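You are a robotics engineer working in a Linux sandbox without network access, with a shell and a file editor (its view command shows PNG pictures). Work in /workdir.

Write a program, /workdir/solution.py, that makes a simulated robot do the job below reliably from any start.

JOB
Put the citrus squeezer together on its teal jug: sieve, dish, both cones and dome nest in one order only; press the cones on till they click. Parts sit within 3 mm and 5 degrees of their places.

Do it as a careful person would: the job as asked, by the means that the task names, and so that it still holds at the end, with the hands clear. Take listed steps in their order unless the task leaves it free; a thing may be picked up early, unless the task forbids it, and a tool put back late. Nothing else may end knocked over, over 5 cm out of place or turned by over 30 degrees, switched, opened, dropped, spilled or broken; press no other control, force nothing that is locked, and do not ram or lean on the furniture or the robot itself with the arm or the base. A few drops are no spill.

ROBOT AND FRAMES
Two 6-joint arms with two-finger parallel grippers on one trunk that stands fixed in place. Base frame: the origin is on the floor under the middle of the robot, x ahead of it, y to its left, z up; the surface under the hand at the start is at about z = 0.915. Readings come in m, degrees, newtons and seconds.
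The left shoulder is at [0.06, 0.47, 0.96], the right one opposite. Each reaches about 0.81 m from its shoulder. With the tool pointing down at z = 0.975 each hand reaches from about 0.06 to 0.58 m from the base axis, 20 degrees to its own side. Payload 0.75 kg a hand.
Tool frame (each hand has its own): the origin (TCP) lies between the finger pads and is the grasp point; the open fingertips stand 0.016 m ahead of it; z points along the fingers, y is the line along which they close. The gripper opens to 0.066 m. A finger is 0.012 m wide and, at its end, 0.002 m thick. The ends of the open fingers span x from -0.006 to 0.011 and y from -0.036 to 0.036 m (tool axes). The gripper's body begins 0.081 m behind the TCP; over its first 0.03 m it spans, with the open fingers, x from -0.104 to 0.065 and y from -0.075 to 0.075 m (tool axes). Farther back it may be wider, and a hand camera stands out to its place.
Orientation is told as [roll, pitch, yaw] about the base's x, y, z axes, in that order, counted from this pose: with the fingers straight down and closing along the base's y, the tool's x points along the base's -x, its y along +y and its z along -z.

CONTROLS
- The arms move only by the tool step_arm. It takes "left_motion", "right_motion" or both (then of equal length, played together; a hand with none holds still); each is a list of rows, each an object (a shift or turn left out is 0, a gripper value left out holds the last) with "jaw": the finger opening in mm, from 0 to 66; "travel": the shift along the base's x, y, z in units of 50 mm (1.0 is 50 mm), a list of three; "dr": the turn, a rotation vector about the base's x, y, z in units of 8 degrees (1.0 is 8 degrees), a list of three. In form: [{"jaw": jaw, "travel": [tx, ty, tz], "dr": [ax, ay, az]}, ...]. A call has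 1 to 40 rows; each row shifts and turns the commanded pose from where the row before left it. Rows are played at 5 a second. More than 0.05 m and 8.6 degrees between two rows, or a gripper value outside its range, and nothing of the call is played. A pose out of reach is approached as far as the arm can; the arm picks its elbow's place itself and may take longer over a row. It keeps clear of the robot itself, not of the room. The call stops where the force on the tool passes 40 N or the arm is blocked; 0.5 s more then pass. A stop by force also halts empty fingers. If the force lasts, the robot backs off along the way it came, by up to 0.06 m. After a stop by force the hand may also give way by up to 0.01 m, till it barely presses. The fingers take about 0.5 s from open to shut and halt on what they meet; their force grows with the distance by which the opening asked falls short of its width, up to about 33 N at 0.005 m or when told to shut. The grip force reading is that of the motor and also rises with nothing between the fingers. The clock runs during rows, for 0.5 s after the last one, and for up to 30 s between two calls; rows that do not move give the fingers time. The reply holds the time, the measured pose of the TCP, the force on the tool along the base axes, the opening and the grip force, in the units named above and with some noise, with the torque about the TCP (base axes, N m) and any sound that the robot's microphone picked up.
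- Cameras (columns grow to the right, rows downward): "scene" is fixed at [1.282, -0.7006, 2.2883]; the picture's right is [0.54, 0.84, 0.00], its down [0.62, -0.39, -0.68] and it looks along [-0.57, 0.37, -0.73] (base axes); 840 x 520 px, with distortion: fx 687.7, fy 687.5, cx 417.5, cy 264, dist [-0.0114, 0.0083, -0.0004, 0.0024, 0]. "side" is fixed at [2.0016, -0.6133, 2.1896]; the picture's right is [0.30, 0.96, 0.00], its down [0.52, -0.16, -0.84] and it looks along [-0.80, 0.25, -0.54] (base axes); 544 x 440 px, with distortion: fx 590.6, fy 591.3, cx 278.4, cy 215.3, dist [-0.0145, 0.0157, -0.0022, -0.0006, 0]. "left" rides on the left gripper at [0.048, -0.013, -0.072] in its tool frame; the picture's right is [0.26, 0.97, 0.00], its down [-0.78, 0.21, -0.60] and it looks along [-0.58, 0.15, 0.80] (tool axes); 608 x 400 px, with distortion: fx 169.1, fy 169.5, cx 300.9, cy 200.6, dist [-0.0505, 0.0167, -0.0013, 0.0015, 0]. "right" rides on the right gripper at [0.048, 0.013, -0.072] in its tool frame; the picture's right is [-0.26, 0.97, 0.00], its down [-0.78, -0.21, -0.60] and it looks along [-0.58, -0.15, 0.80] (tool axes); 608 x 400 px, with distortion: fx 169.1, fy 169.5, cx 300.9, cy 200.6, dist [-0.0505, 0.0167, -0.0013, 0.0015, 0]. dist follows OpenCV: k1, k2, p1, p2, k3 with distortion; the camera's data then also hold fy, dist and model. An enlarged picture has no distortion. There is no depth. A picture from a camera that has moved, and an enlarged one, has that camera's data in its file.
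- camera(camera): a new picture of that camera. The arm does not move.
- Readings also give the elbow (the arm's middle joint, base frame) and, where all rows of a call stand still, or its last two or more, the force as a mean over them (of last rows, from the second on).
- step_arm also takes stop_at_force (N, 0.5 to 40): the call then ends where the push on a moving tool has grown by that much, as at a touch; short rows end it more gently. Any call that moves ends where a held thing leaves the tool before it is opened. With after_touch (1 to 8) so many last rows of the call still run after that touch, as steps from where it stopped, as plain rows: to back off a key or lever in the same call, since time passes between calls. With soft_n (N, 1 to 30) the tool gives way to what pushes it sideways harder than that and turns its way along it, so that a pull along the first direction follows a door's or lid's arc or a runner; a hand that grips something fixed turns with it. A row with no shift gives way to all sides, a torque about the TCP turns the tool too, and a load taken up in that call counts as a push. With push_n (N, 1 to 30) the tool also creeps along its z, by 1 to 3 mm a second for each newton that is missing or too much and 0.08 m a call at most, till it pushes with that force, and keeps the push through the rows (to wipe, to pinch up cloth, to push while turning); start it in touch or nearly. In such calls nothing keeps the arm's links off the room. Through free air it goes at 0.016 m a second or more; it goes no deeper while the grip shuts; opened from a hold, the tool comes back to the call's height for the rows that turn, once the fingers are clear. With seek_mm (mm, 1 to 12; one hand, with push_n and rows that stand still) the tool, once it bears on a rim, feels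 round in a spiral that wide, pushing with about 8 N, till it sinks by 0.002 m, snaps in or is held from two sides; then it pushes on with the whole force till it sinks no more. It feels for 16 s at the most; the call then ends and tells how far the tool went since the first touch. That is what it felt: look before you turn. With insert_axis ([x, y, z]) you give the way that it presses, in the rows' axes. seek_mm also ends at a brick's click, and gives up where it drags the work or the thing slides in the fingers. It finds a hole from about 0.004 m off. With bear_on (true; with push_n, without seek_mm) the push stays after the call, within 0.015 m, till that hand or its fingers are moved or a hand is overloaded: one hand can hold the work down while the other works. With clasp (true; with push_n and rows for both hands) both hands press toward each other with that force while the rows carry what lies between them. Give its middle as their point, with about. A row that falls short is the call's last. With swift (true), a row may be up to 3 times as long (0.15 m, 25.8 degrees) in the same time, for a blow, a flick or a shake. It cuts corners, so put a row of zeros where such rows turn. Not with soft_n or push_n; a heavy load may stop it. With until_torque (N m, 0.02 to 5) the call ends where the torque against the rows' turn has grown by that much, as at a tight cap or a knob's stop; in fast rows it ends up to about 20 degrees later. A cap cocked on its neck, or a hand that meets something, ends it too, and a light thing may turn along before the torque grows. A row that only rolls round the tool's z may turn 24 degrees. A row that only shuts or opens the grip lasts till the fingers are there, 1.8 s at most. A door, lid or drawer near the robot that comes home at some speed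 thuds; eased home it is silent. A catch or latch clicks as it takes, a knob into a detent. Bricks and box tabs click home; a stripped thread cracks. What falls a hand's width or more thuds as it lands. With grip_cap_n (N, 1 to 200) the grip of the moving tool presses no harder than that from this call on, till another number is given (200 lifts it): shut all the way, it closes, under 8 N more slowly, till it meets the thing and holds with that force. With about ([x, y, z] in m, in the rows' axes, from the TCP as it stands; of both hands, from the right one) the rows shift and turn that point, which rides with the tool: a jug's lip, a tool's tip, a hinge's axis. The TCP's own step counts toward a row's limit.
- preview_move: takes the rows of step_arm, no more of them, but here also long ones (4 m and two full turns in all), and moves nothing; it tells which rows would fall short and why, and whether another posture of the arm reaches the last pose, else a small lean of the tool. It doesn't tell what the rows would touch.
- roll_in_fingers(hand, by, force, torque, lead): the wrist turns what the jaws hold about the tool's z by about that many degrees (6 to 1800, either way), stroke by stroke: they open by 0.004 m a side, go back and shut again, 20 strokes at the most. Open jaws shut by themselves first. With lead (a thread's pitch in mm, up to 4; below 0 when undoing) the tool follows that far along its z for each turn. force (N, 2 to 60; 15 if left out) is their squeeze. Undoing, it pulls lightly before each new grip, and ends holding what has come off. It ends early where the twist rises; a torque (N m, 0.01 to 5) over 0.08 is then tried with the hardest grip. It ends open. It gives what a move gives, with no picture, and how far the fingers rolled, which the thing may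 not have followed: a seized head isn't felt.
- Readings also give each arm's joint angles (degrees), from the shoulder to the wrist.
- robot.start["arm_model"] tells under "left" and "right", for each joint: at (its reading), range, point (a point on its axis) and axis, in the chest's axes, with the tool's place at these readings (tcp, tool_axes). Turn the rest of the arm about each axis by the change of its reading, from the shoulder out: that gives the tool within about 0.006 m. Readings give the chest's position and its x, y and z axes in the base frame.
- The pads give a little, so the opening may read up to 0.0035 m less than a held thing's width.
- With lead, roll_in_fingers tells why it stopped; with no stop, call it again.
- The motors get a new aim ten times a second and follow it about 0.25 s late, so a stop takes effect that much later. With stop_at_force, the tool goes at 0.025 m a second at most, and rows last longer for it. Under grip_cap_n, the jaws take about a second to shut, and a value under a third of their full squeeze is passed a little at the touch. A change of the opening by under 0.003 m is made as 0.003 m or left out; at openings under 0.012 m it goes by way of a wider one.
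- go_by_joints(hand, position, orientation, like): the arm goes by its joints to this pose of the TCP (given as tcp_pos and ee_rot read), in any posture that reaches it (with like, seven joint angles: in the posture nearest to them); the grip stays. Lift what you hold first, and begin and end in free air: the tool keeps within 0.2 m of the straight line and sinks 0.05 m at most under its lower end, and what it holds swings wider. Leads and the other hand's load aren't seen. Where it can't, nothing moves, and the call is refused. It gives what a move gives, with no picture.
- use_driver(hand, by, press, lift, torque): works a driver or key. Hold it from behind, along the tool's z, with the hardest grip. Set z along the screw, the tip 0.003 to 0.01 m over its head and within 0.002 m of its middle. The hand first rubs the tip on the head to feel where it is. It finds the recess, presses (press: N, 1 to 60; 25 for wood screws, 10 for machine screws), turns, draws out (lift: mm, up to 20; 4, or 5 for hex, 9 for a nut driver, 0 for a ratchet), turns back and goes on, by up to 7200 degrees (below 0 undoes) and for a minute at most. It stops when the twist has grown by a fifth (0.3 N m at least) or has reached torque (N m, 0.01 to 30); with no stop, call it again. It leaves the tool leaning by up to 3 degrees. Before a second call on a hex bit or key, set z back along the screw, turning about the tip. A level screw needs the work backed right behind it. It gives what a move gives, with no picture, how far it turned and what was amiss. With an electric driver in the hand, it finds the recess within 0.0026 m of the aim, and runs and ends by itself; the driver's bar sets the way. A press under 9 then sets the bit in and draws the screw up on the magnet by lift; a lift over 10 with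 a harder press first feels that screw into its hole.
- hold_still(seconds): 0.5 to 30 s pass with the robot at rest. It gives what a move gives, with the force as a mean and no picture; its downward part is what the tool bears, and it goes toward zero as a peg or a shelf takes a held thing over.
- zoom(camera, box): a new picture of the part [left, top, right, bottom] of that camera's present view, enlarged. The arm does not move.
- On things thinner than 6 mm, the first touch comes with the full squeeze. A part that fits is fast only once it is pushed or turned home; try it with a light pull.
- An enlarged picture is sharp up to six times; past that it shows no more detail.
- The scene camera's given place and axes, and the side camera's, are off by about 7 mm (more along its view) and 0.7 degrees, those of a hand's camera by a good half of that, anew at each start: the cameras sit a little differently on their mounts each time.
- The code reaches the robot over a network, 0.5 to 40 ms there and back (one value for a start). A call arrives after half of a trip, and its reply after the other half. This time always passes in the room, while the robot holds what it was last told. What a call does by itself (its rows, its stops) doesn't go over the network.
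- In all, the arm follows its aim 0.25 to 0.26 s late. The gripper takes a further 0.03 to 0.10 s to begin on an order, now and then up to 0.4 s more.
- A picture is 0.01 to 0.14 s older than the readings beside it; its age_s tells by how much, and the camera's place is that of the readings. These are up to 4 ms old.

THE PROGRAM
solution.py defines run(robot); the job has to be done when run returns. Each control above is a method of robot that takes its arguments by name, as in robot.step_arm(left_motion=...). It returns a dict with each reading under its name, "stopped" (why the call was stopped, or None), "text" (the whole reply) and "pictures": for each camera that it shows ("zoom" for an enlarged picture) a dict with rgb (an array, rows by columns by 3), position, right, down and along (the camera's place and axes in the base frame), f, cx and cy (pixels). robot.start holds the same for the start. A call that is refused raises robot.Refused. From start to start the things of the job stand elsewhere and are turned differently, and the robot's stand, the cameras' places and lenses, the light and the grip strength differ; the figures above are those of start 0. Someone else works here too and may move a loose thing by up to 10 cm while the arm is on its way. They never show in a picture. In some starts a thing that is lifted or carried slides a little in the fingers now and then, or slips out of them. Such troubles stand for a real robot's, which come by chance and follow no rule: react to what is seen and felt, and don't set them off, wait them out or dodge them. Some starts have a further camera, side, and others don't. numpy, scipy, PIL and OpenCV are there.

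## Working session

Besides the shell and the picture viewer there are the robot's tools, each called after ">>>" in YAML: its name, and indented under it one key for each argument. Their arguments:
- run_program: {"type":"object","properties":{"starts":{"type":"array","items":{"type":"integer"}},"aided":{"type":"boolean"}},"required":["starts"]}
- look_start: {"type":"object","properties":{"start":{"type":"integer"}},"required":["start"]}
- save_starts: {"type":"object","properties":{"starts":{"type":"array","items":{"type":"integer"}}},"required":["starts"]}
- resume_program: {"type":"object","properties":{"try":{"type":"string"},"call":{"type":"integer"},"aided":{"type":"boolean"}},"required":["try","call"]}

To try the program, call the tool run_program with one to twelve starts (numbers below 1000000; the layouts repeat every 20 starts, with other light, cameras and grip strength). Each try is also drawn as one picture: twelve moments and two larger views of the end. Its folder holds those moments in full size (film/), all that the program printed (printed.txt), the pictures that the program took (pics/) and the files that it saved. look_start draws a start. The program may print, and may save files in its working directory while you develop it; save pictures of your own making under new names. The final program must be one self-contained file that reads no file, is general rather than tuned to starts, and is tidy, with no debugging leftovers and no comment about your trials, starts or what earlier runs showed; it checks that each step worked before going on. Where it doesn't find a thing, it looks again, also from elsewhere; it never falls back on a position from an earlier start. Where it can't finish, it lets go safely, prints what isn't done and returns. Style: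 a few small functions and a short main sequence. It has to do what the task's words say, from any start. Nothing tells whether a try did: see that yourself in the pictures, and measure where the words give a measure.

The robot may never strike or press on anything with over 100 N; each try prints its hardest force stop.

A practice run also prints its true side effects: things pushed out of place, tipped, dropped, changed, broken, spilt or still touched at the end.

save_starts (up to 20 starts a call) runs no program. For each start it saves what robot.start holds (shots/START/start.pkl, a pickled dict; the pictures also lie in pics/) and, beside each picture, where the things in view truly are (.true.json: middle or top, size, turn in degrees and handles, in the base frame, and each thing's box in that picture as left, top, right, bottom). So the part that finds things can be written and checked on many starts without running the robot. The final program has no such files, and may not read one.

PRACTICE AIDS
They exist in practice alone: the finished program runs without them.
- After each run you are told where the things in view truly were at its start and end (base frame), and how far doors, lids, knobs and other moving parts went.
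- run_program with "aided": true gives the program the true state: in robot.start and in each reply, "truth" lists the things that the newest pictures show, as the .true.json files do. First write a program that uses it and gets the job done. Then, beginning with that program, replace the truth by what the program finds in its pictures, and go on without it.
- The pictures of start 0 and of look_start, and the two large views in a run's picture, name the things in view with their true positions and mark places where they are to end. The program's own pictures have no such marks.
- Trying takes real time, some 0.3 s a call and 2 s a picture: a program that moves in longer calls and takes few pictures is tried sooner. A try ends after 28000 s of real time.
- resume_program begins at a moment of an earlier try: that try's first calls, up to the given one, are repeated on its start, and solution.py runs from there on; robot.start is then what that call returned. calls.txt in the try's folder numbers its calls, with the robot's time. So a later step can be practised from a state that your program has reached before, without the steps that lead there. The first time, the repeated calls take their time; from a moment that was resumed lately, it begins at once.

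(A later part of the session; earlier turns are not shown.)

```bash
cd /workdir; cat dev/src/f_job.py
```

```text
ATTEMPTS = 6
AWKWARD, OUT_OF_REACH = 110, 1000       # costs of a grasp
BETWEEN_HANDS = np.array([0.35, 0.0, TABLE])
SEARCH_SPOTS = (((0.40, 0.22), (0.46, 0.03)), ((0.36, 0.38), (0.54, 0.22), (0.34, 0.05)))


def clearance(points, shape, pose):
    """By how much the points keep beside or above an upright part."""
    beside = length((points - pose.foot)[:, :2]) - shape.radius
    return np.maximum(beside, points[:, 2] - pose.at(shape.height)[2]).min()


def stance(hand, part, foot, tilt, side, obstacles):
    """Cost and orientation of the best way to hold the part at that place with the tool so tilted."""
    choices, hull = [], Fingers(opening(part)).hull()
    for swing in (0, 15, -15, 30, -30, 45, -45, 60, -60):
        axes = tool_axes(hand.bearing(foot)[0] + swing, tilt)
        tcp = grasp_point(part, Pose(foot), axes, side)
        points = tcp + hull @ axes.T
        gap = min((clearance(points, shape, pose) for shape, pose in obstacles), default=1)
        cost = abs(swing) / 4 + 50 * tcp[0] + 3000 * max(0, 0.022 - gap) + 2 * max(0, 22 - hand.wrist_bend(tcp, axes))
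        choices.append((cost + OUT_OF_REACH * (not hand.reaches(tcp + 0.015 * UP, axes)), axes))
    return min(choices, key=lambda choice: choice[0])


class Job:
    """The two hands and what they know of the table."""

    def __init__(self, robot):
        self.hands = [Hand(robot, side) for side in ('left', 'right')]
        self.base = JUG         # the top of the squeezer as it stands so far
        self.poses = {}         # of that top and of the loose parts, as last seen

    def obstacles(self, *but):
        return [(part.shape, pose) for part, pose in self.poses.items() if part not in but]

    def seat(self, part):
        return self.poses[self.base].at(part.seat - self.base.seat)

    def look(self, hand, wanted):
        """Looks for the wanted things, and for any others that have been moved. Gives those that it did not find."""
        view, missing = hand.view(), list(wanted)
        for part in [part for part in self.poses if part not in wanted and part is not hand.holds] + missing:
            feet = sightings(view, part, TABLE + part.seat * (part is self.base))
            if part in self.poses:
                if part in wanted and part is not self.base:
                    on_top = sightings(view, part, TABLE + part.seat)
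                    feet += [foot for foot in on_top if length(foot - self.seat(part)) < 0.04]
                feet.sort(key=lambda foot: length(foot - self.poses[part].foot))
                if part not in wanted and feet and length(feet[0] - self.poses[part].foot) < 0.03:
                    continue
            found = (hand.recognise(part, foot, part is self.base or on_table(foot)) for foot in feet)
            pose = next(filter(None, found), None)
            if pose:
                self.poses[part] = pose
                missing = [other for other in missing if other is not part]
        return missing

    def search(self, wanted):
        """Looks over the table, with both hands and from more and more places, until the wanted things are found."""
        for spots in SEARCH_SPOTS:
            for hand in self.hands:
                for x, y in spots:
                    if wanted or not hand.calibrated:
                        self.make_way_for(hand)
                        hand.look_at(np.array([x, y * np.sign(hand.shoulder[1]), TABLE]))
                        hand.calibrate()
                        wanted = self.look(hand, wanted)
        if wanted:
            raise Trouble(f'the {wanted[0].name} was not found')

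    def make_way_for(self, hand):
        for other in self.hands:
            if other is not hand:
                other.park()

    def plan(self, hand, part, goal):
        """Cost, tilt and side of the best grasp with which the hand takes the part to the goal."""
        choices = []
        for tilt in range(15, 60, 5):
            for side in (1, -1) if part.grip_offset else (1,):
                taking = stance(hand, part, self.poses[part].foot, tilt, side, self.obstacles(part))[0]
                leaving = stance(hand, part, goal, tilt, side, self.obstacles(part, self.base))[0]
                choices.append((taking + leaving + abs(tilt - 20) * (1 + (tilt > 35)), tilt, side))
        return min(choices)

    def best_hand(self, part):
        return min(self.hands, key=lambda hand: self.plan(hand, part, self.seat(part))[0])

    def free_spot(self, part, near):
        """A clear place on the table for the part, near that point."""
        spots = np.array([[x, y, TABLE] for x in np.arange(0.36, 0.53, 0.01) for y in np.arange(-0.4, 0.4, 0.01)])
        room = np.min([length((spots - pose.foot)[:, :2]) - shape.radius for shape, pose in self.obstacles(part)], 0)
        return spots[np.argmin(length((spots - near)[:, :2]) + 4 * np.maximum(0, part.shape.radius + 0.045 - room))]

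    def aim(self, hand, part, goal):
        """Looks at the part once more, and gives the tool's orientation and the side for taking it to the goal."""
        self.make_way_for(hand)
        hand.look_at(self.poses[part].foot)
        if self.look(hand, [part]):
            raise Trouble(f'the {part.name} is not where it was')
        cost, tilt, side = self.plan(hand, part, goal)
        if cost >= OUT_OF_REACH:
            raise Trouble(f'the {part.name} is out of the {hand.side} hand\'s reach')
        return stance(hand, part, self.poses[part].foot, tilt, side, self.obstacles(part))[1], side

    def pick(self, hand, part, goal):
        axes, side = self.aim(hand, part, goal)
        hand.close_on(part, self.poses[part], axes, side)
        hand.move(hand.tcp + 0.03 * UP, hand.axes)
        hand.check_hold()

    def carrying_height(self, hand):
        tallest = max(pose.at(shape.height)[2] for shape, pose in self.obstacles(hand.holds))
        return tallest + 0.04 + length(hand.pose_in_hand.foot)

    def carry(self, hand, spot, extra=0.0):
        """Takes the held part, just clear of everything else, to where the camera sees the spot beside it."""
        hand.look_at(spot, 0.09 * hand.grasp()[1], self.carrying_height(hand) + extra)

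    def put_down(self, hand, near):
        """Stands the held part back where it was if that is near the given point, or else on a clear place."""
        part = hand.holds
        if length(self.poses[part].foot - near) > 0.045:
            self.poses[part] = Pose(self.free_spot(part, near))
            axes = stance(hand, part, self.poses[part].foot, *hand.grasp(), self.obstacles(part))[1]
            hand.rise(self.carrying_height(hand))
            hand.hold_at(np.r_[self.poses[part].foot[:2], hand.held.foot[2]], axes, 0.008)
        hand.stand_down(self.poses[part].foot[2])

    def fetch(self, part):
        """Picks the part up and gives the hand that has it. One hand passes it to the other if need be."""
        hand = self.best_hand(part)
        if self.plan(hand, part, self.seat(part))[0] > AWKWARD:
            giver, hand = (min(self.hands, key=lambda hand: hand.bearing(place)[1])
                           for place in (self.poses[part].foot, self.seat(part)))
            if giver is not hand:
                self.pick(giver, part, self.free_spot(part, BETWEEN_HANDS))
                self.carry(giver, self.free_spot(part, BETWEEN_HANDS))
                self.look(giver, [])
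                self.put_down(giver, BETWEEN_HANDS)
        self.pick(hand, part, self.seat(part))
        return hand

    def gauge(self, hand, doubt=FINE):
        """Sees the held part and the squeezer in one picture, and gives how far the part is from its seat."""
        part, shape, pose = hand.holds, self.base.shape, self.poses[self.base]
        view = hand.view(part.shape.ball(hand.held, 0.008), shape.ball(pose, 5 * doubt))
        hand.check_hold(view, [shape.cover(pose)])
        pose, match = seek(view, shape, pose, doubt, 1.5, [hand.fingers_hide, part.shape.cover(hand.held)])
        if match < 0.3:
            raise Trouble('lost sight of the jug')
        self.poses[self.base] = pose
        return hand.held.foot - self.seat(part)

    def approach(self, hand):
        """Finds the squeezer afresh and brings the held part over it. Gives the tool's orientation for that."""
        part = hand.holds
        for extra in (0, 0.08):
            self.carry(hand, self.poses[self.base].at(self.base.shape.height), extra)
            if not self.look(hand, [self.base]):
                break
        else:
            raise Trouble('the jug is not where it was')
        hand.check_hold()
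        axes = stance(hand, part, self.seat(part), *hand.grasp(), self.obstacles(part, self.base))[1]
        clear = self.base.seat + self.base.shape.height - part.seat
        hand.hold_at(self.seat(part) + (clear + 0.025) * UP - 0.06 * axes[:, 2], axes, 0.006)
        self.gauge(hand, WIDE)
        for gap in np.arange(clear + 0.02, part.entry + 0.01, -0.035):
            hand.hold_at(self.seat(part) + gap * UP, axes, 0.003)
            self.gauge(hand, NEAR)
        return axes

    def engage(self, hand, axes):
        """Centres the held part just above the squeezer and lets it in, feeling a little to each side if it catches."""
        part = hand.holds
        for across in ((0, 0), (0, 0), (1, 0), (-1, 0), (0, 1), (0, -1)):
            bias = 0.0015 * axes[:, :2] @ across * [1, 1, 0]
            for _ in range(4):
                hand.hold_at(self.seat(part) + bias + (part.entry + 0.003) * UP, axes, 0.0006)
                if length((self.gauge(hand) - bias)[:2]) < 0.0008:
                    break
            if hand.held.axis[2] < np.cos(np.radians(6)):
                raise Trouble(f'the {part.name} cannot be held upright over the jug')
            hand.lower(hand.tcp + self.seat(part) + bias + (part.entry - 0.004) * UP - hand.held.foot)
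            if self.gauge(hand)[2] < part.entry - 0.002:
                return
        raise Trouble(f'the {part.name} does not go on')

    def sink(self, hand):
        """Lowers the held part toward its seat, and at least so far that it slides there when let go."""
        part = hand.holds
        for _ in range(3):
            hand.lower(hand.tcp + self.seat(part) + part.let_go * UP - hand.held.foot)
            if self.gauge(hand)[2] < part.entry / 2:
                return
        raise Trouble(f'the {part.name} does not go down')

    def check_seated(self, hand, part):
        shape, below = self.base.shape, self.poses[self.base]
        seat = Pose(self.seat(part), below.axis)
        view = hand.view(part.shape.ball(seat, 0.008), shape.ball(below, 0.008))
        covers = [hand.fingers_hide, shape.cover(below)]
        flush = fit(view, part.shape, seat, FINE, FINE, 3, covers)
        cocked = fit(view, part.shape, Pose(seat.at(0.004), seat.axis), NEAR, NEAR, 9, covers)
        pose, match = likelier(flush, cocked)
        covers = [hand.fingers_hide, part.shape.cover(pose)]
        self.poses[self.base] = fit(view, shape, below, FINE, FINE, 0.5, covers)[0]
        self.poses[part] = pose
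        crooked = pose.axis @ below.axis < np.cos(np.radians(4))
        if match < 0.4 or crooked or length(pose.foot - self.seat(part)) > 0.004:
            raise Trouble(f'the {part.name} does not sit right')

    def set_on(self, hand):
        part = hand.holds
        self.engage(hand, self.approach(hand))
        self.sink(hand)
        self.poses[part] = Pose(self.seat(part))
        if part.shoulder:
            hand.press_home(part, self.seat(part))
        hand.let_go(part)
        if not part.shoulder:
            self.check_seated(hand, part)

    def press_again(self, cone):
        """Presses home a cone that stands loose on the squeezer."""
        hand = self.best_hand(cone)
        axes, side = self.aim(hand, cone, self.seat(cone))
        hand.close_on(replace(cone, grip_height=cone.shoulder), self.poses[cone], axes, side)
        self.poses[self.base] = Pose(hand.held.foot - (cone.seat - self.base.seat) * UP)
        hand.press_home(cone, self.seat(cone))
        hand.let_go(cone)

    def free_hands(self):
        for hand in self.hands:
            if hand.has_grip() and not hand.clicked:
                self.put_down(hand, hand.held.foot)
            elif hand.holds or hand.tcp[2] < TRAVEL_HEIGHT - 0.05:
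                hand.holds = None
                hand.grip(min(hand.width + 0.012, 0.066))
            hand.rise()

    def take_up(self, part):
        """After a mishap, finds out how the things stand and goes on from there."""
        self.free_hands()
        if part.shoulder and any(hand.clicked for hand in self.hands):
            return
        self.search([part])
        if on_table(self.poses[part].foot):
            self.search([self.base])
        elif part.shoulder:
            return self.press_again(part)
        self.set_on(self.fetch(part))

    def persist(self, part, step):
        """Takes a step that is to leave the part in its place, and makes good what goes wrong."""
        for hand in self.hands:
            hand.clicked = False
        for attempt in range(ATTEMPTS):
            try:
                return self.take_up(part) if attempt else step()
            except Trouble as trouble:
                print(f'With the {part.name}: {trouble}.')
        raise Trouble(f'the {part.name} could not be put on')

    def join(self, cone):
        """From now on takes the cone and the dish for one part, which stands on the sieve. Gives that part."""
        joined, dish = dish_with(cone), self.poses.pop(self.base)
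        del self.poses[cone]
        self.base = SIEVE
        self.poses.update({joined: dish, SIEVE: Pose(dish.at(SIEVE.seat - DISH.seat), dish.axis)})
        return joined

    def add(self, part):
        """Puts the part on the squeezer, whose new top it then is."""
        self.persist(part, lambda: self.set_on(self.fetch(part)))
        if part.shoulder:
            presser, part = next(hand for hand in self.hands if hand.clicked), self.join(part)
            self.persist(part, lambda: self.check_seated(presser, part))
        del self.poses[self.base]
        self.base, self.poses[part] = part, Pose(self.poses[part].foot)

    def withdraw(self):
        """Stands down whatever is still held and takes both hands clear."""
        for _ in range(ATTEMPTS):
            with suppress(Trouble):
                self.free_hands()
                for hand in self.hands:
                    hand.park()
                return


def run(robot):
    job, left_to_do = Job(robot), list(ORDER)
    try:
        job.search([JUG, *ORDER])
        for part in ORDER:
            job.add(part)
            left_to_do.remove(part)
    except (Trouble, robot.Refused) as trouble:
        print(f'Stopped: {trouble}. Not on the jug:', ', '.join(part.name for part in left_to_do))
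    job.withdraw()
```

```bash
cd /workdir; cat dev/calls.py; ls runs/038_start132; for s in 122 113 132 133 134 135 136 137 138 139; do echo == $s; cat runs/038_start$s/printed.txt | head; grep -n -i "slide\|slip" runs/038_start$s/*.txt | head; done
```

```text
import pickle,sys,numpy as np
np.set_printoptions(precision=1,suppress=True,linewidth=220)
log=[l for l in pickle.load(open(sys.argv[1]+'/log.pkl','rb')) if l[0]!='note']
a,b=int(sys.argv[2]),int(sys.argv[3])
for i,(n,k,r) in enumerate(log):
    if not a<=i<=b: continue
    if n=='zoom':
        print(i,'zoom',[(t['name'].split()[-2],np.round(np.array(t['centre'])*1000).astype(int).tolist(),t.get('tilt')) for t in r.get('truth',[]) if len(sys.argv)>4 and sys.argv[4] in t['name']]); continue
    h='left' if 'left_motion' in k else 'right'
    rows=k.get(h+'_motion',[])
    tr=sum((np.array(x.get('travel',[0,0,0])) for x in rows),np.zeros(3))*50
    extra=[l for l in r['text'].split('\n') if not l.startswith(('left','right','chest','clock'))]
    print(i,'%.1f'%r['clock'],h[0],len(rows),tr,[x['jaw'] for x in rows if 'jaw' in x],{a:b for a,b in k.items() if 'motion' not in a} or '',np.array(r[h+'_tcp_pos'])*1000,r[h+'_contact_force'],r[h+'_gripper_width'],r[h+'_gripper_force'],extra or '')
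calls.txt
film
film.png
fit_001.jpg
fit_003.jpg
fit_004.jpg
fit_005.jpg
fit_007.jpg
fit_008.jpg
fit_009.jpg
fit_010.jpg
fit_011.jpg
fit_012.jpg
fit_013.jpg
fit_015.jpg
fit_016.jpg
fit_017.jpg
fit_019.jpg
fit_020.jpg
fit_021.jpg
fit_022.jpg
fit_023.jpg
fit_024.jpg
fit_025.jpg
fit_026.jpg
fit_028.jpg
fit_029.jpg
fit_030.jpg
fit_031.jpg
fit_032.jpg
fit_033.jpg
fit_034.jpg
fit_035.jpg
fit_037.jpg
fit_038.jpg
fit_039.jpg
fit_040.jpg
fit_041.jpg
fit_042.jpg
fit_043.jpg
fit_044.jpg
fit_046.jpg
fit_047.jpg
fit_048.jpg
fit_049.jpg
fit_050.jpg
fit_051.jpg
fit_052.jpg
fit_053.jpg
fit_054.jpg
fit_055.jpg
fit_057.jpg
fit_058.jpg
fit_059.jpg
fit_060.jpg
fit_061.jpg
fit_062.jpg
fit_063.jpg
fit_064.jpg
fit_065.jpg
fit_066.jpg
fit_068.jpg
fit_069.jpg
fit_070.jpg
fit_071.jpg
fit_072.jpg
fit_073.jpg
fit_074.jpg
fit_075.jpg
fit_076.jpg
fit_077.jpg
fit_079.jpg
fit_080.jpg
fit_081.jpg
fit_082.jpg
fit_083.jpg
fit_084.jpg
fit_086.jpg
fit_087.jpg
fit_088.jpg
fit_089.jpg
fit_090.jpg
fit_091.jpg
fit_092.jpg
fit_093.jpg
fit_095.jpg
fit_096.jpg
fit_097.jpg
fit_098.jpg
fit_099.jpg
fit_100.jpg
fit_101.jpg
fit_103.jpg
fit_104.jpg
fit_105.jpg
fit_106.jpg
fit_107.jpg
fit_108.jpg
fit_109.jpg
fit_110.jpg
fit_111.jpg
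fits.txt
log.pkl
pics
printed.txt
solution.py
== 122
#300 slide dome [ 0.7  0.6 -3.8] 2 deg
#302 slide dome [ 0.2  0.2 -3.2] 1 deg
runs/038_start122/fits.txt:192:#300 !! slide dome [ 0.7  0.6 -3.8] 2 deg
runs/038_start122/fits.txt:195:#302 !! slide dome [ 0.2  0.2 -3.2] 1 deg
runs/038_start122/printed.txt:1:#300 slide dome [ 0.7  0.6 -3.8] 2 deg
runs/038_start122/printed.txt:2:#302 slide dome [ 0.2  0.2 -3.2] 1 deg
== 113
== 132
#293 slide dome [ 0.1 -0.2 -3.6] 0 deg
runs/038_start132/fits.txt:191:#293 !! slide dome [ 0.1 -0.2 -3.6] 0 deg
runs/038_start132/printed.txt:1:#293 slide dome [ 0.1 -0.2 -3.6] 0 deg
== 133
#294 slide dome [ 0.7  0.1 -3.7] 1 deg
runs/038_start133/fits.txt:187:#294 !! slide dome [ 0.7  0.1 -3.7] 1 deg
runs/038_start133/printed.txt:1:#294 slide dome [ 0.7  0.1 -3.7] 1 deg
== 134
#84 With the dish: lost sight of the dish.
== 135
#383 slide dome [-0.3 -0.2 -3.3] 0 deg
runs/038_start135/fits.txt:217:#383 !! slide dome [-0.3 -0.2 -3.3] 0 deg
runs/038_start135/printed.txt:1:#383 slide dome [-0.3 -0.2 -3.3] 0 deg
== 136
#108 With the dish: lost sight of the dish.
== 137
#168 slide lime cone [-1.2 -0.1 -3.1] 0 deg
runs/038_start137/fits.txt:108:#168 !! slide lime cone [-1.2 -0.1 -3.1] 0 deg
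runs/038_start137/printed.txt:1:#168 slide lime cone [-1.2 -0.1 -3.1] 0 deg
== 138
== 139
#305 slide dome [-0.2  0.9 -4.7] 1 deg
runs/038_start139/fits.txt:192:#305 !! slide dome [-0.2  0.9 -4.7] 1 deg
runs/038_start139/printed.txt:1:#305 slide dome [-0.2  0.9 -4.7] 1 deg
```

```bash
cd /workdir; cat dev/hook.py dev/rec.py; cat dev/src/c_vision.py
```

```text
# ---- development hooks
np.set_printoptions(precision=1, suppress=True, linewidth=200)
_run, _fit, _R, _V = run, fit, None, {}
_N={'teal squeezer jug':'jug','white pulp sieve':'sieve','orange pip dish':'dish','clear dome':'dome','green lime cone':'lime cone','yellow lemon cone':'lemon cone'}
def _truth():
    z=[r for n,k,r in _R.log if n=='zoom'][-1]
    return {_N[t['name']]:t for t in z.get('truth',[]) if t['name'] in _N}
def _calls(): return sum(n not in('note','start') for n,_,_ in _R.log)
def _true(part, ring):
    t=_truth()
    if part.name not in t or ring.name not in t: return 'true ?'
    d=np.array(t[part.name]['centre'])-t[ring.name]['centre']; d[2]-=(part.shape.height-t[ring.name]['size'][2])/2+part.seat-ring.seat
    return 'true %s %s'%(d*1000,[t[p.name].get('tilt') for p in(part,ring)])
def _say(*b): print('#%d'%_calls(),*b,file=_F); _F.flush()
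_print=print
def print(*a,**k):
    if 'file' in k: return _print(*a,**k)
    _say('!!',*a); _print('#%d'%_calls(),*[str(x)[:130] for x in a])
def _wrap(cls,name):
    def deco(g):
        f=getattr(cls,name); setattr(cls,name,lambda s,*a,**k: g(f,s,*a,**k))
    return deco
@_wrap(Job,'gauge')
def _(f,job,h,*a):
    m=f(job,h,*a); _say('  gauge',h.holds.name,m*1000,'axes',np.degrees(h.held.axis[:2]),np.degrees(job.poses[job.base].axis[:2]),_true(h.holds,job.base),h.force); return m
@_wrap(Job,'check_seated')
def _(f,job,h,part):
    try: f(job,h,part)
    finally: _say('  seated',part.name,(job.poses[part].foot-job.seat(part))*1000,np.degrees(job.poses[part].axis-job.poses[job.base].axis)[:2],_true(part,job.base))
@_wrap(Job,'pick')
def _(f,job,h,part,goal):
    _say('pick',part.name,h.side,job.plan(h,part,goal)); f(job,h,part,goal); _say(' picked',h.width,h.pose_in_hand.foot*1000,np.round(h.grasp(),1))
@_wrap(Hand,'check_hold')
def _(f,h,*a):
    old=h.held; f(h,*a); d=(h.held.at(h.holds.grip_height)-old.at(h.holds.grip_height))*1000; t=np.degrees(length(old.axis-h.held.axis))
    if length(d)>3 or t>4: print('slide',h.holds.name,d,'%.0f deg'%t)
@_wrap(Arm,'press')
def _(f,h):
    a=len(_R.log); f(h)
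    R=[r for n,k,r in _R.log[a-1:] if n=='step_arm']
    _say('  press',h.clicked,'w',h.width,'F',[round(r[h.side+'_contact_force'][2]) for r in R],'|F|max %.0f'%max(length(r[h.side+'_contact_force']) for r in R),'moved',(np.array(R[-2][h.side+'_tcp_pos'])-R[0][h.side+'_tcp_pos'])*1000)
@_wrap(Job,'free_hands')
def _(f,job):
    lost=[(h,h.holds,h.tcp.copy()) for h in job.hands if h.holds and not h.has_grip()]
    f(job)
    for h,part,tcp in lost:
        if 'truth' in _R.start:
            h.view(); t=_truth().get(part.name,{}); print('DROPPED',part.name,(tcp-TABLE*UP)*1000,t.get('centre'),t.get('tilt'))
_seek=seek
def seek(view, shape, pose, doubt, tilt, covers):
    global fit
    keep,fit=fit,_fit
    try: out=_seek(view, shape, pose, doubt, tilt, covers)
    finally: fit=keep
    return fit(view, shape, pose, doubt, 1.5*doubt, tilt, covers, None, out)
def fit(view, shape, pose, aside, depth, tilt, covers=(), grip=None, out=None):
    out=out or _fit(view, shape, pose, aside, depth, tilt, covers, grip)
    k=sum(n=='zoom' for n,_,_ in _R.log)
    name=([p.name for p in (JUG,*ORDER) if p.shape is shape]+['fingers' if isinstance(shape,Fingers) else 'dish+lime' if shape.height<.05 else 'dish+lemon'])[0]
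    img=_V.setdefault(k,view.rgb[...,::-1].astype(np.uint8).copy()); _V.pop(k-1,None)
    P,_=shape.edges(out[0],view.eye); ok=view.contains(view.project(P))
    for c in covers: ok&=~c(P,view.eye)
    if ok.sum()>=12:
        o,s,J=edge_evidence(view,shape,out[0],0,8,covers)
        for (u,v),w in zip(view.project(P[ok]),(s*np.exp(-.5*o**2)).max(1)):
            cv2.circle(img,(int(u*16),int(v*16)),16,(0,255,0) if w>.5 else (0,255,255) if w>.2 else (0,0,255),-1,cv2.LINE_AA,4)
    n=sum(kk.get('k')==k for nn,kk,_ in _R.log if nn=='note')
    cv2.putText(img,'%d %s %.2f'%(k,name,out[1]),(5,50+22*n),0,.7,(255,0,255),2)
    _R.note(kind='fit',k=k,name=name,prior=tuple(pose),pose=tuple(out[0]),match=out[1],args=(aside,depth,tilt,grip),eye=view.eye,axes=view.axes,seen=int(ok.sum()))
    _print('[%d call %d] %s %.2f'%(k,_calls(),name,out[1]),out[0].foot*1000,(out[0].foot-pose.foot)*1000,np.degrees(out[0].axis[:2]),'%g'%(depth*1000),file=_F)
    cv2.imwrite('fit_%03d.jpg'%k,img)
    return out
def run(robot):
    global _R,_F
    _R=Rec(robot); _F=open('fits.txt','w')
    try: _run(_R)
    finally:
        _F.close(); _R.save()
import pickle, time
class Rec:
    """dev-only wrapper that logs every call"""
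    def __init__(s, robot):
        s._r=robot; s.start=robot.start; s.Refused=robot.Refused; s.log=[('start',{},robot.start)]
    def __getattr__(s,name):
        f=getattr(s._r,name)
        def g(**k):
            r=f(**k); s.log.append((name,k,r)); return r
        return g
    def note(s,**k): s.log.append(('note',k,{}))
    def save(s): pickle.dump(s.log,open('log.pkl','wb'))
class View:
    """An undistorted picture and the place that it was taken from."""

    def __init__(self, picture, eye, axes):
        self.rgb, self.eye, self.axes = picture['rgb'].astype(np.float32), eye, axes
        self.f, self.middle = picture['f'], np.array([picture['cx'], picture['cy']])
        self.size = np.array(self.rgb.shape[1::-1])
        smooth = cv2.GaussianBlur(self.rgb, (0, 0), 0.9)
        grey = smooth.mean(2, keepdims=True)
        self.tones = np.dstack([grey, 1.2 * (smooth - grey)]) / np.float32(np.percentile(grey, 80) + 5)
        self.tints = (smooth - grey) / (grey + 10)

    def project(self, points):
        local = (points - self.eye) @ self.axes.T
        return local[..., :2] / np.maximum(local[..., 2:], 1e-3) * self.f + self.middle

    def sample(self, image, pixels):
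        pixels = pixels.astype(np.float32)
        return cv2.remap(image, pixels[..., 0], pixels[..., 1], cv2.INTER_LINEAR, borderMode=cv2.BORDER_REPLICATE)

    def contains(self, pixels):
        return ((pixels > 3) & (pixels < self.size - 4)).all(-1)


def colour_match(rgb, hue):
    """From 0 to 1, how much each pixel of a picture of the table has that hue (or none)."""
    grey = rgb.mean(2)
    balanced = cv2.GaussianBlur(rgb / np.median(rgb[grey >= np.median(grey)], axis=0), (0, 0), 0.8)
    hues, saturation, value = cv2.split(cv2.cvtColor(balanced.astype(np.float32), cv2.COLOR_RGB2HSV))
    coloured = ((saturation - 0.15) / 0.2).clip(0, 1) * (value > 0.06)
    return 1 - coloured if hue is None else coloured * np.exp(-(((hues - hue + 180) % 360 - 180) / 20) ** 4)


def sightings(view, part, height):
    """Up to three places, the likeliest first, where the part may stand with its foot at that height."""
    pitch, (radius, rise) = 0.002, part.patch
    x, y = np.meshgrid(np.arange(0.15, 0.65, pitch), np.arange(-0.6, 0.6, pitch))
    grid = np.dstack([x, y, np.full_like(x, height + rise)])
    pixels = view.project(grid)
    match = view.sample(colour_match(view.rgb, part.hue), pixels) * view.contains(pixels)
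    span = np.arange(-int(2 * radius / pitch), int(2 * radius / pitch) + 1) * pitch
    around = span + 1j * span[:, None]

    def mean(image, weights):
        return cv2.filter2D(image.astype(np.float32), -1, (weights / abs(weights).sum()).astype(np.float32))

    score = mean(match, 1.0 * (abs(around) < 0.85 * radius))
    if part.hue is None:
        grey = view.sample(view.tones[..., 0], pixels)
        down, across = np.gradient(grey)
        slope = (across + 1j * down) ** 2 * view.contains(pixels)
        slope /= abs(slope) + 0.02 ** 2
        ring = np.exp(-((abs(around) - radius) / 0.004) ** 2 + 2j * np.angle(around))
        score = score ** 6 * 0.64 * (mean(slope.real, ring.real) + mean(slope.imag, ring.imag))
        score *= mean(grey, 1.0 * (abs(around) < 0.7 * radius)) < mean(grey, abs(ring))
    else:
        score -= mean(match, 1.0 * (abs(abs(around) - 1.7 * radius) < 0.3 * radius))
    peaks = np.argwhere((score == cv2.dilate(score, np.ones((21, 21)))) & (score > (0.3 if part.hue is None else 0.5)))
    return [grid[tuple(peak)] - rise * UP for peak in sorted(peaks, key=lambda peak: -score[tuple(peak)])[:3]]


def edge_evidence(view, shape, pose, pivot, reach, covers):
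    """Searches across each modelled edge, so many pixels to either side, for edges in the picture.

    Gives their offsets and strengths, and how many pixels each modelled edge moves with the pose.
    """
    points, normals = shape.edges(pose, view.eye)
    seen = view.contains(view.project(points))
    for hides in covers:
        seen &= ~hides(points, view.eye)
    if seen.sum() < 12:
        return np.zeros((1, 2 * reach - 1)), np.zeros((1, 2 * reach - 1)), np.zeros((1, 5))
    points, across = points[seen], unit(normals[seen] @ view.axes[:2].T)
    local = (points - view.eye) @ view.axes.T
    shift = np.c_[across, -(across * local[:, :2]).sum(1) / local[:, 2]] @ view.axes * (view.f / local[:, 2:])
    jacobian = np.c_[shift, np.cross(points - pose.at(pivot), shift) @ frame(pose.axis)[:2].T]
    steps = np.arange(-reach, reach + 1)
    lines = view.project(points)[:, None] + steps[:, None] * across[:, None]
    strips = np.array([view.sample(view.tones, lines + k * across[:, None, ::-1] * [1, -1]) for k in (-4, -2, 0, 2, 4)])
    slope = length(np.gradient(strips.mean(0), axis=1))
    texture = gaussian_filter1d((np.diff(strips, axis=0) ** 2).sum(3).mean(0), 1.5, axis=1)[:, 1:-1]
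    before, here, after = slope[:, :-2], slope[:, 1:-1], slope[:, 2:]
    peak = (here > before) & (here >= after)
    strengths = peak * here ** 2 / (here ** 2 + 0.003 ** 2 + 0.75 * texture)
    if shape.ribbed:        # the tint changes at the outline, but not at a rib
        inside, outside = (view.sample(view.tints, lines[:, 1:-1] + k * across[:, None]) for k in (-3, 3))
        strengths *= (length(inside - outside) / 0.25).clip(0, 1) ** 2
    offsets = steps[1:-1] + peak * 0.5 * (before - after) / np.minimum(before - 2 * here + after, -1e-9)
    return offsets, strengths, jacobian


def displaced(pose, change, pivot):
    axis = turn(change[3:] @ frame(pose.axis)[:2]) @ pose.axis
    return Pose(pose.at(pivot) + change[:3] - pivot * axis, axis)


def fit(view, shape, pose, aside, depth, tilt, covers=(), grip=None):
    """The pose near the given one at which the shape's edges best match the picture, and the share that match.

    aside, depth and tilt say how uncertain the given pose is across and along the line of sight, and in its axis.
    What is gripped at some height slides downward instead, and swings about that height.
    """
    random, sight = np.random.default_rng(0), pose.at(shape.height / 2) - view.eye
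    scale, total = view.f / max(sight @ view.axes[2], 0.02), np.zeros(5)
    pivot, way = (shape.height / 2, unit(sight)) if grip is None else (grip, UP)
    prior = np.diag([aside] * 3 + [np.radians(tilt)] * 2) ** 2
    prior[:3, :3] += (depth ** 2 - aside ** 2) * np.outer(way, way)
    drift = max(aside, depth * length(np.cross(way, unit(sight))))
    stretch = shape.radius * (depth / length(sight) + np.radians(tilt) / 2)
    for share in (1, 0.5):
        spread = share * scale * (drift + stretch)
        reach = int(2.5 * spread) + 6
        _, strengths, jacobian = edge_evidence(view, shape, pose, pivot, reach, covers)
        change, covariance = np.zeros(5), prior * share ** 2
        for blur in np.geomspace(max(spread / 5, 1.5), 1.2, 7):
            widened = cv2.dilate(np.float32(strengths), np.ones((1, 2 * int(blur) + 1)))
            table = gaussian_filter1d(widened, 0.6 * blur, axis=1)
            trials = random.multivariate_normal(change, covariance, 1500)
            columns = (trials @ jacobian.T + reach - 0.5).clip(0, 2 * reach - 2).astype(int)
            scores = table[np.arange(len(table)), columns].mean(1)
            scores -= 0.004 * ((trials + total) @ np.linalg.inv(prior) * (trials + total)).sum(1)
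            best = trials[np.argsort(scores)[-40:]]
            change, covariance = best.mean(0), 1.5 * np.cov(best.T) + 0.03 * covariance
        pose, total = displaced(pose, change, pivot), total + change
    for blur in (2.5, 2.0, 1.5, 1.2, 1.0):
        offsets, strengths, jacobian = edge_evidence(view, shape, pose, pivot, 8, covers)
        strengths = strengths * np.exp(-0.5 * (offsets / blur) ** 2)
        offset, weight = offsets[np.arange(len(offsets)), strengths.argmax(1)], strengths.max(1)
        stiffness = 2 * np.linalg.inv(prior)
        pull = jacobian.T @ (weight * offset) - stiffness @ total
        change = np.linalg.solve(jacobian.T * weight @ jacobian + stiffness, pull)
        pose, total = displaced(pose, change, pivot), total + change
    return pose, weight.mean()


def likelier(usual, unusual):
    """Of two fits, the unusual one only if it matches clearly better."""
    return unusual if unusual[1] > usual[1] + 0.05 else usual


def seek(view, shape, pose, doubt, tilt, covers):
    """Like fit, but where the doubt is great it sets out from several places round the given one."""
    found = [fit(view, shape, pose, doubt, 1.5 * doubt, tilt, covers)]
    if doubt >= WIDE:
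        around = 2.5 * doubt * frame(unit(pose.foot - view.eye))[:2]
        for step in (*around, *-around):
            found.append(fit(view, shape, Pose(pose.foot + step), doubt, 2 * doubt, tilt, covers))
        best = max(found, key=lambda result: result[1])[0]
        found.append(fit(view, shape, Pose(best.foot), doubt / 2, doubt, tilt, covers))
    return max(found, key=lambda result: result[1])
```

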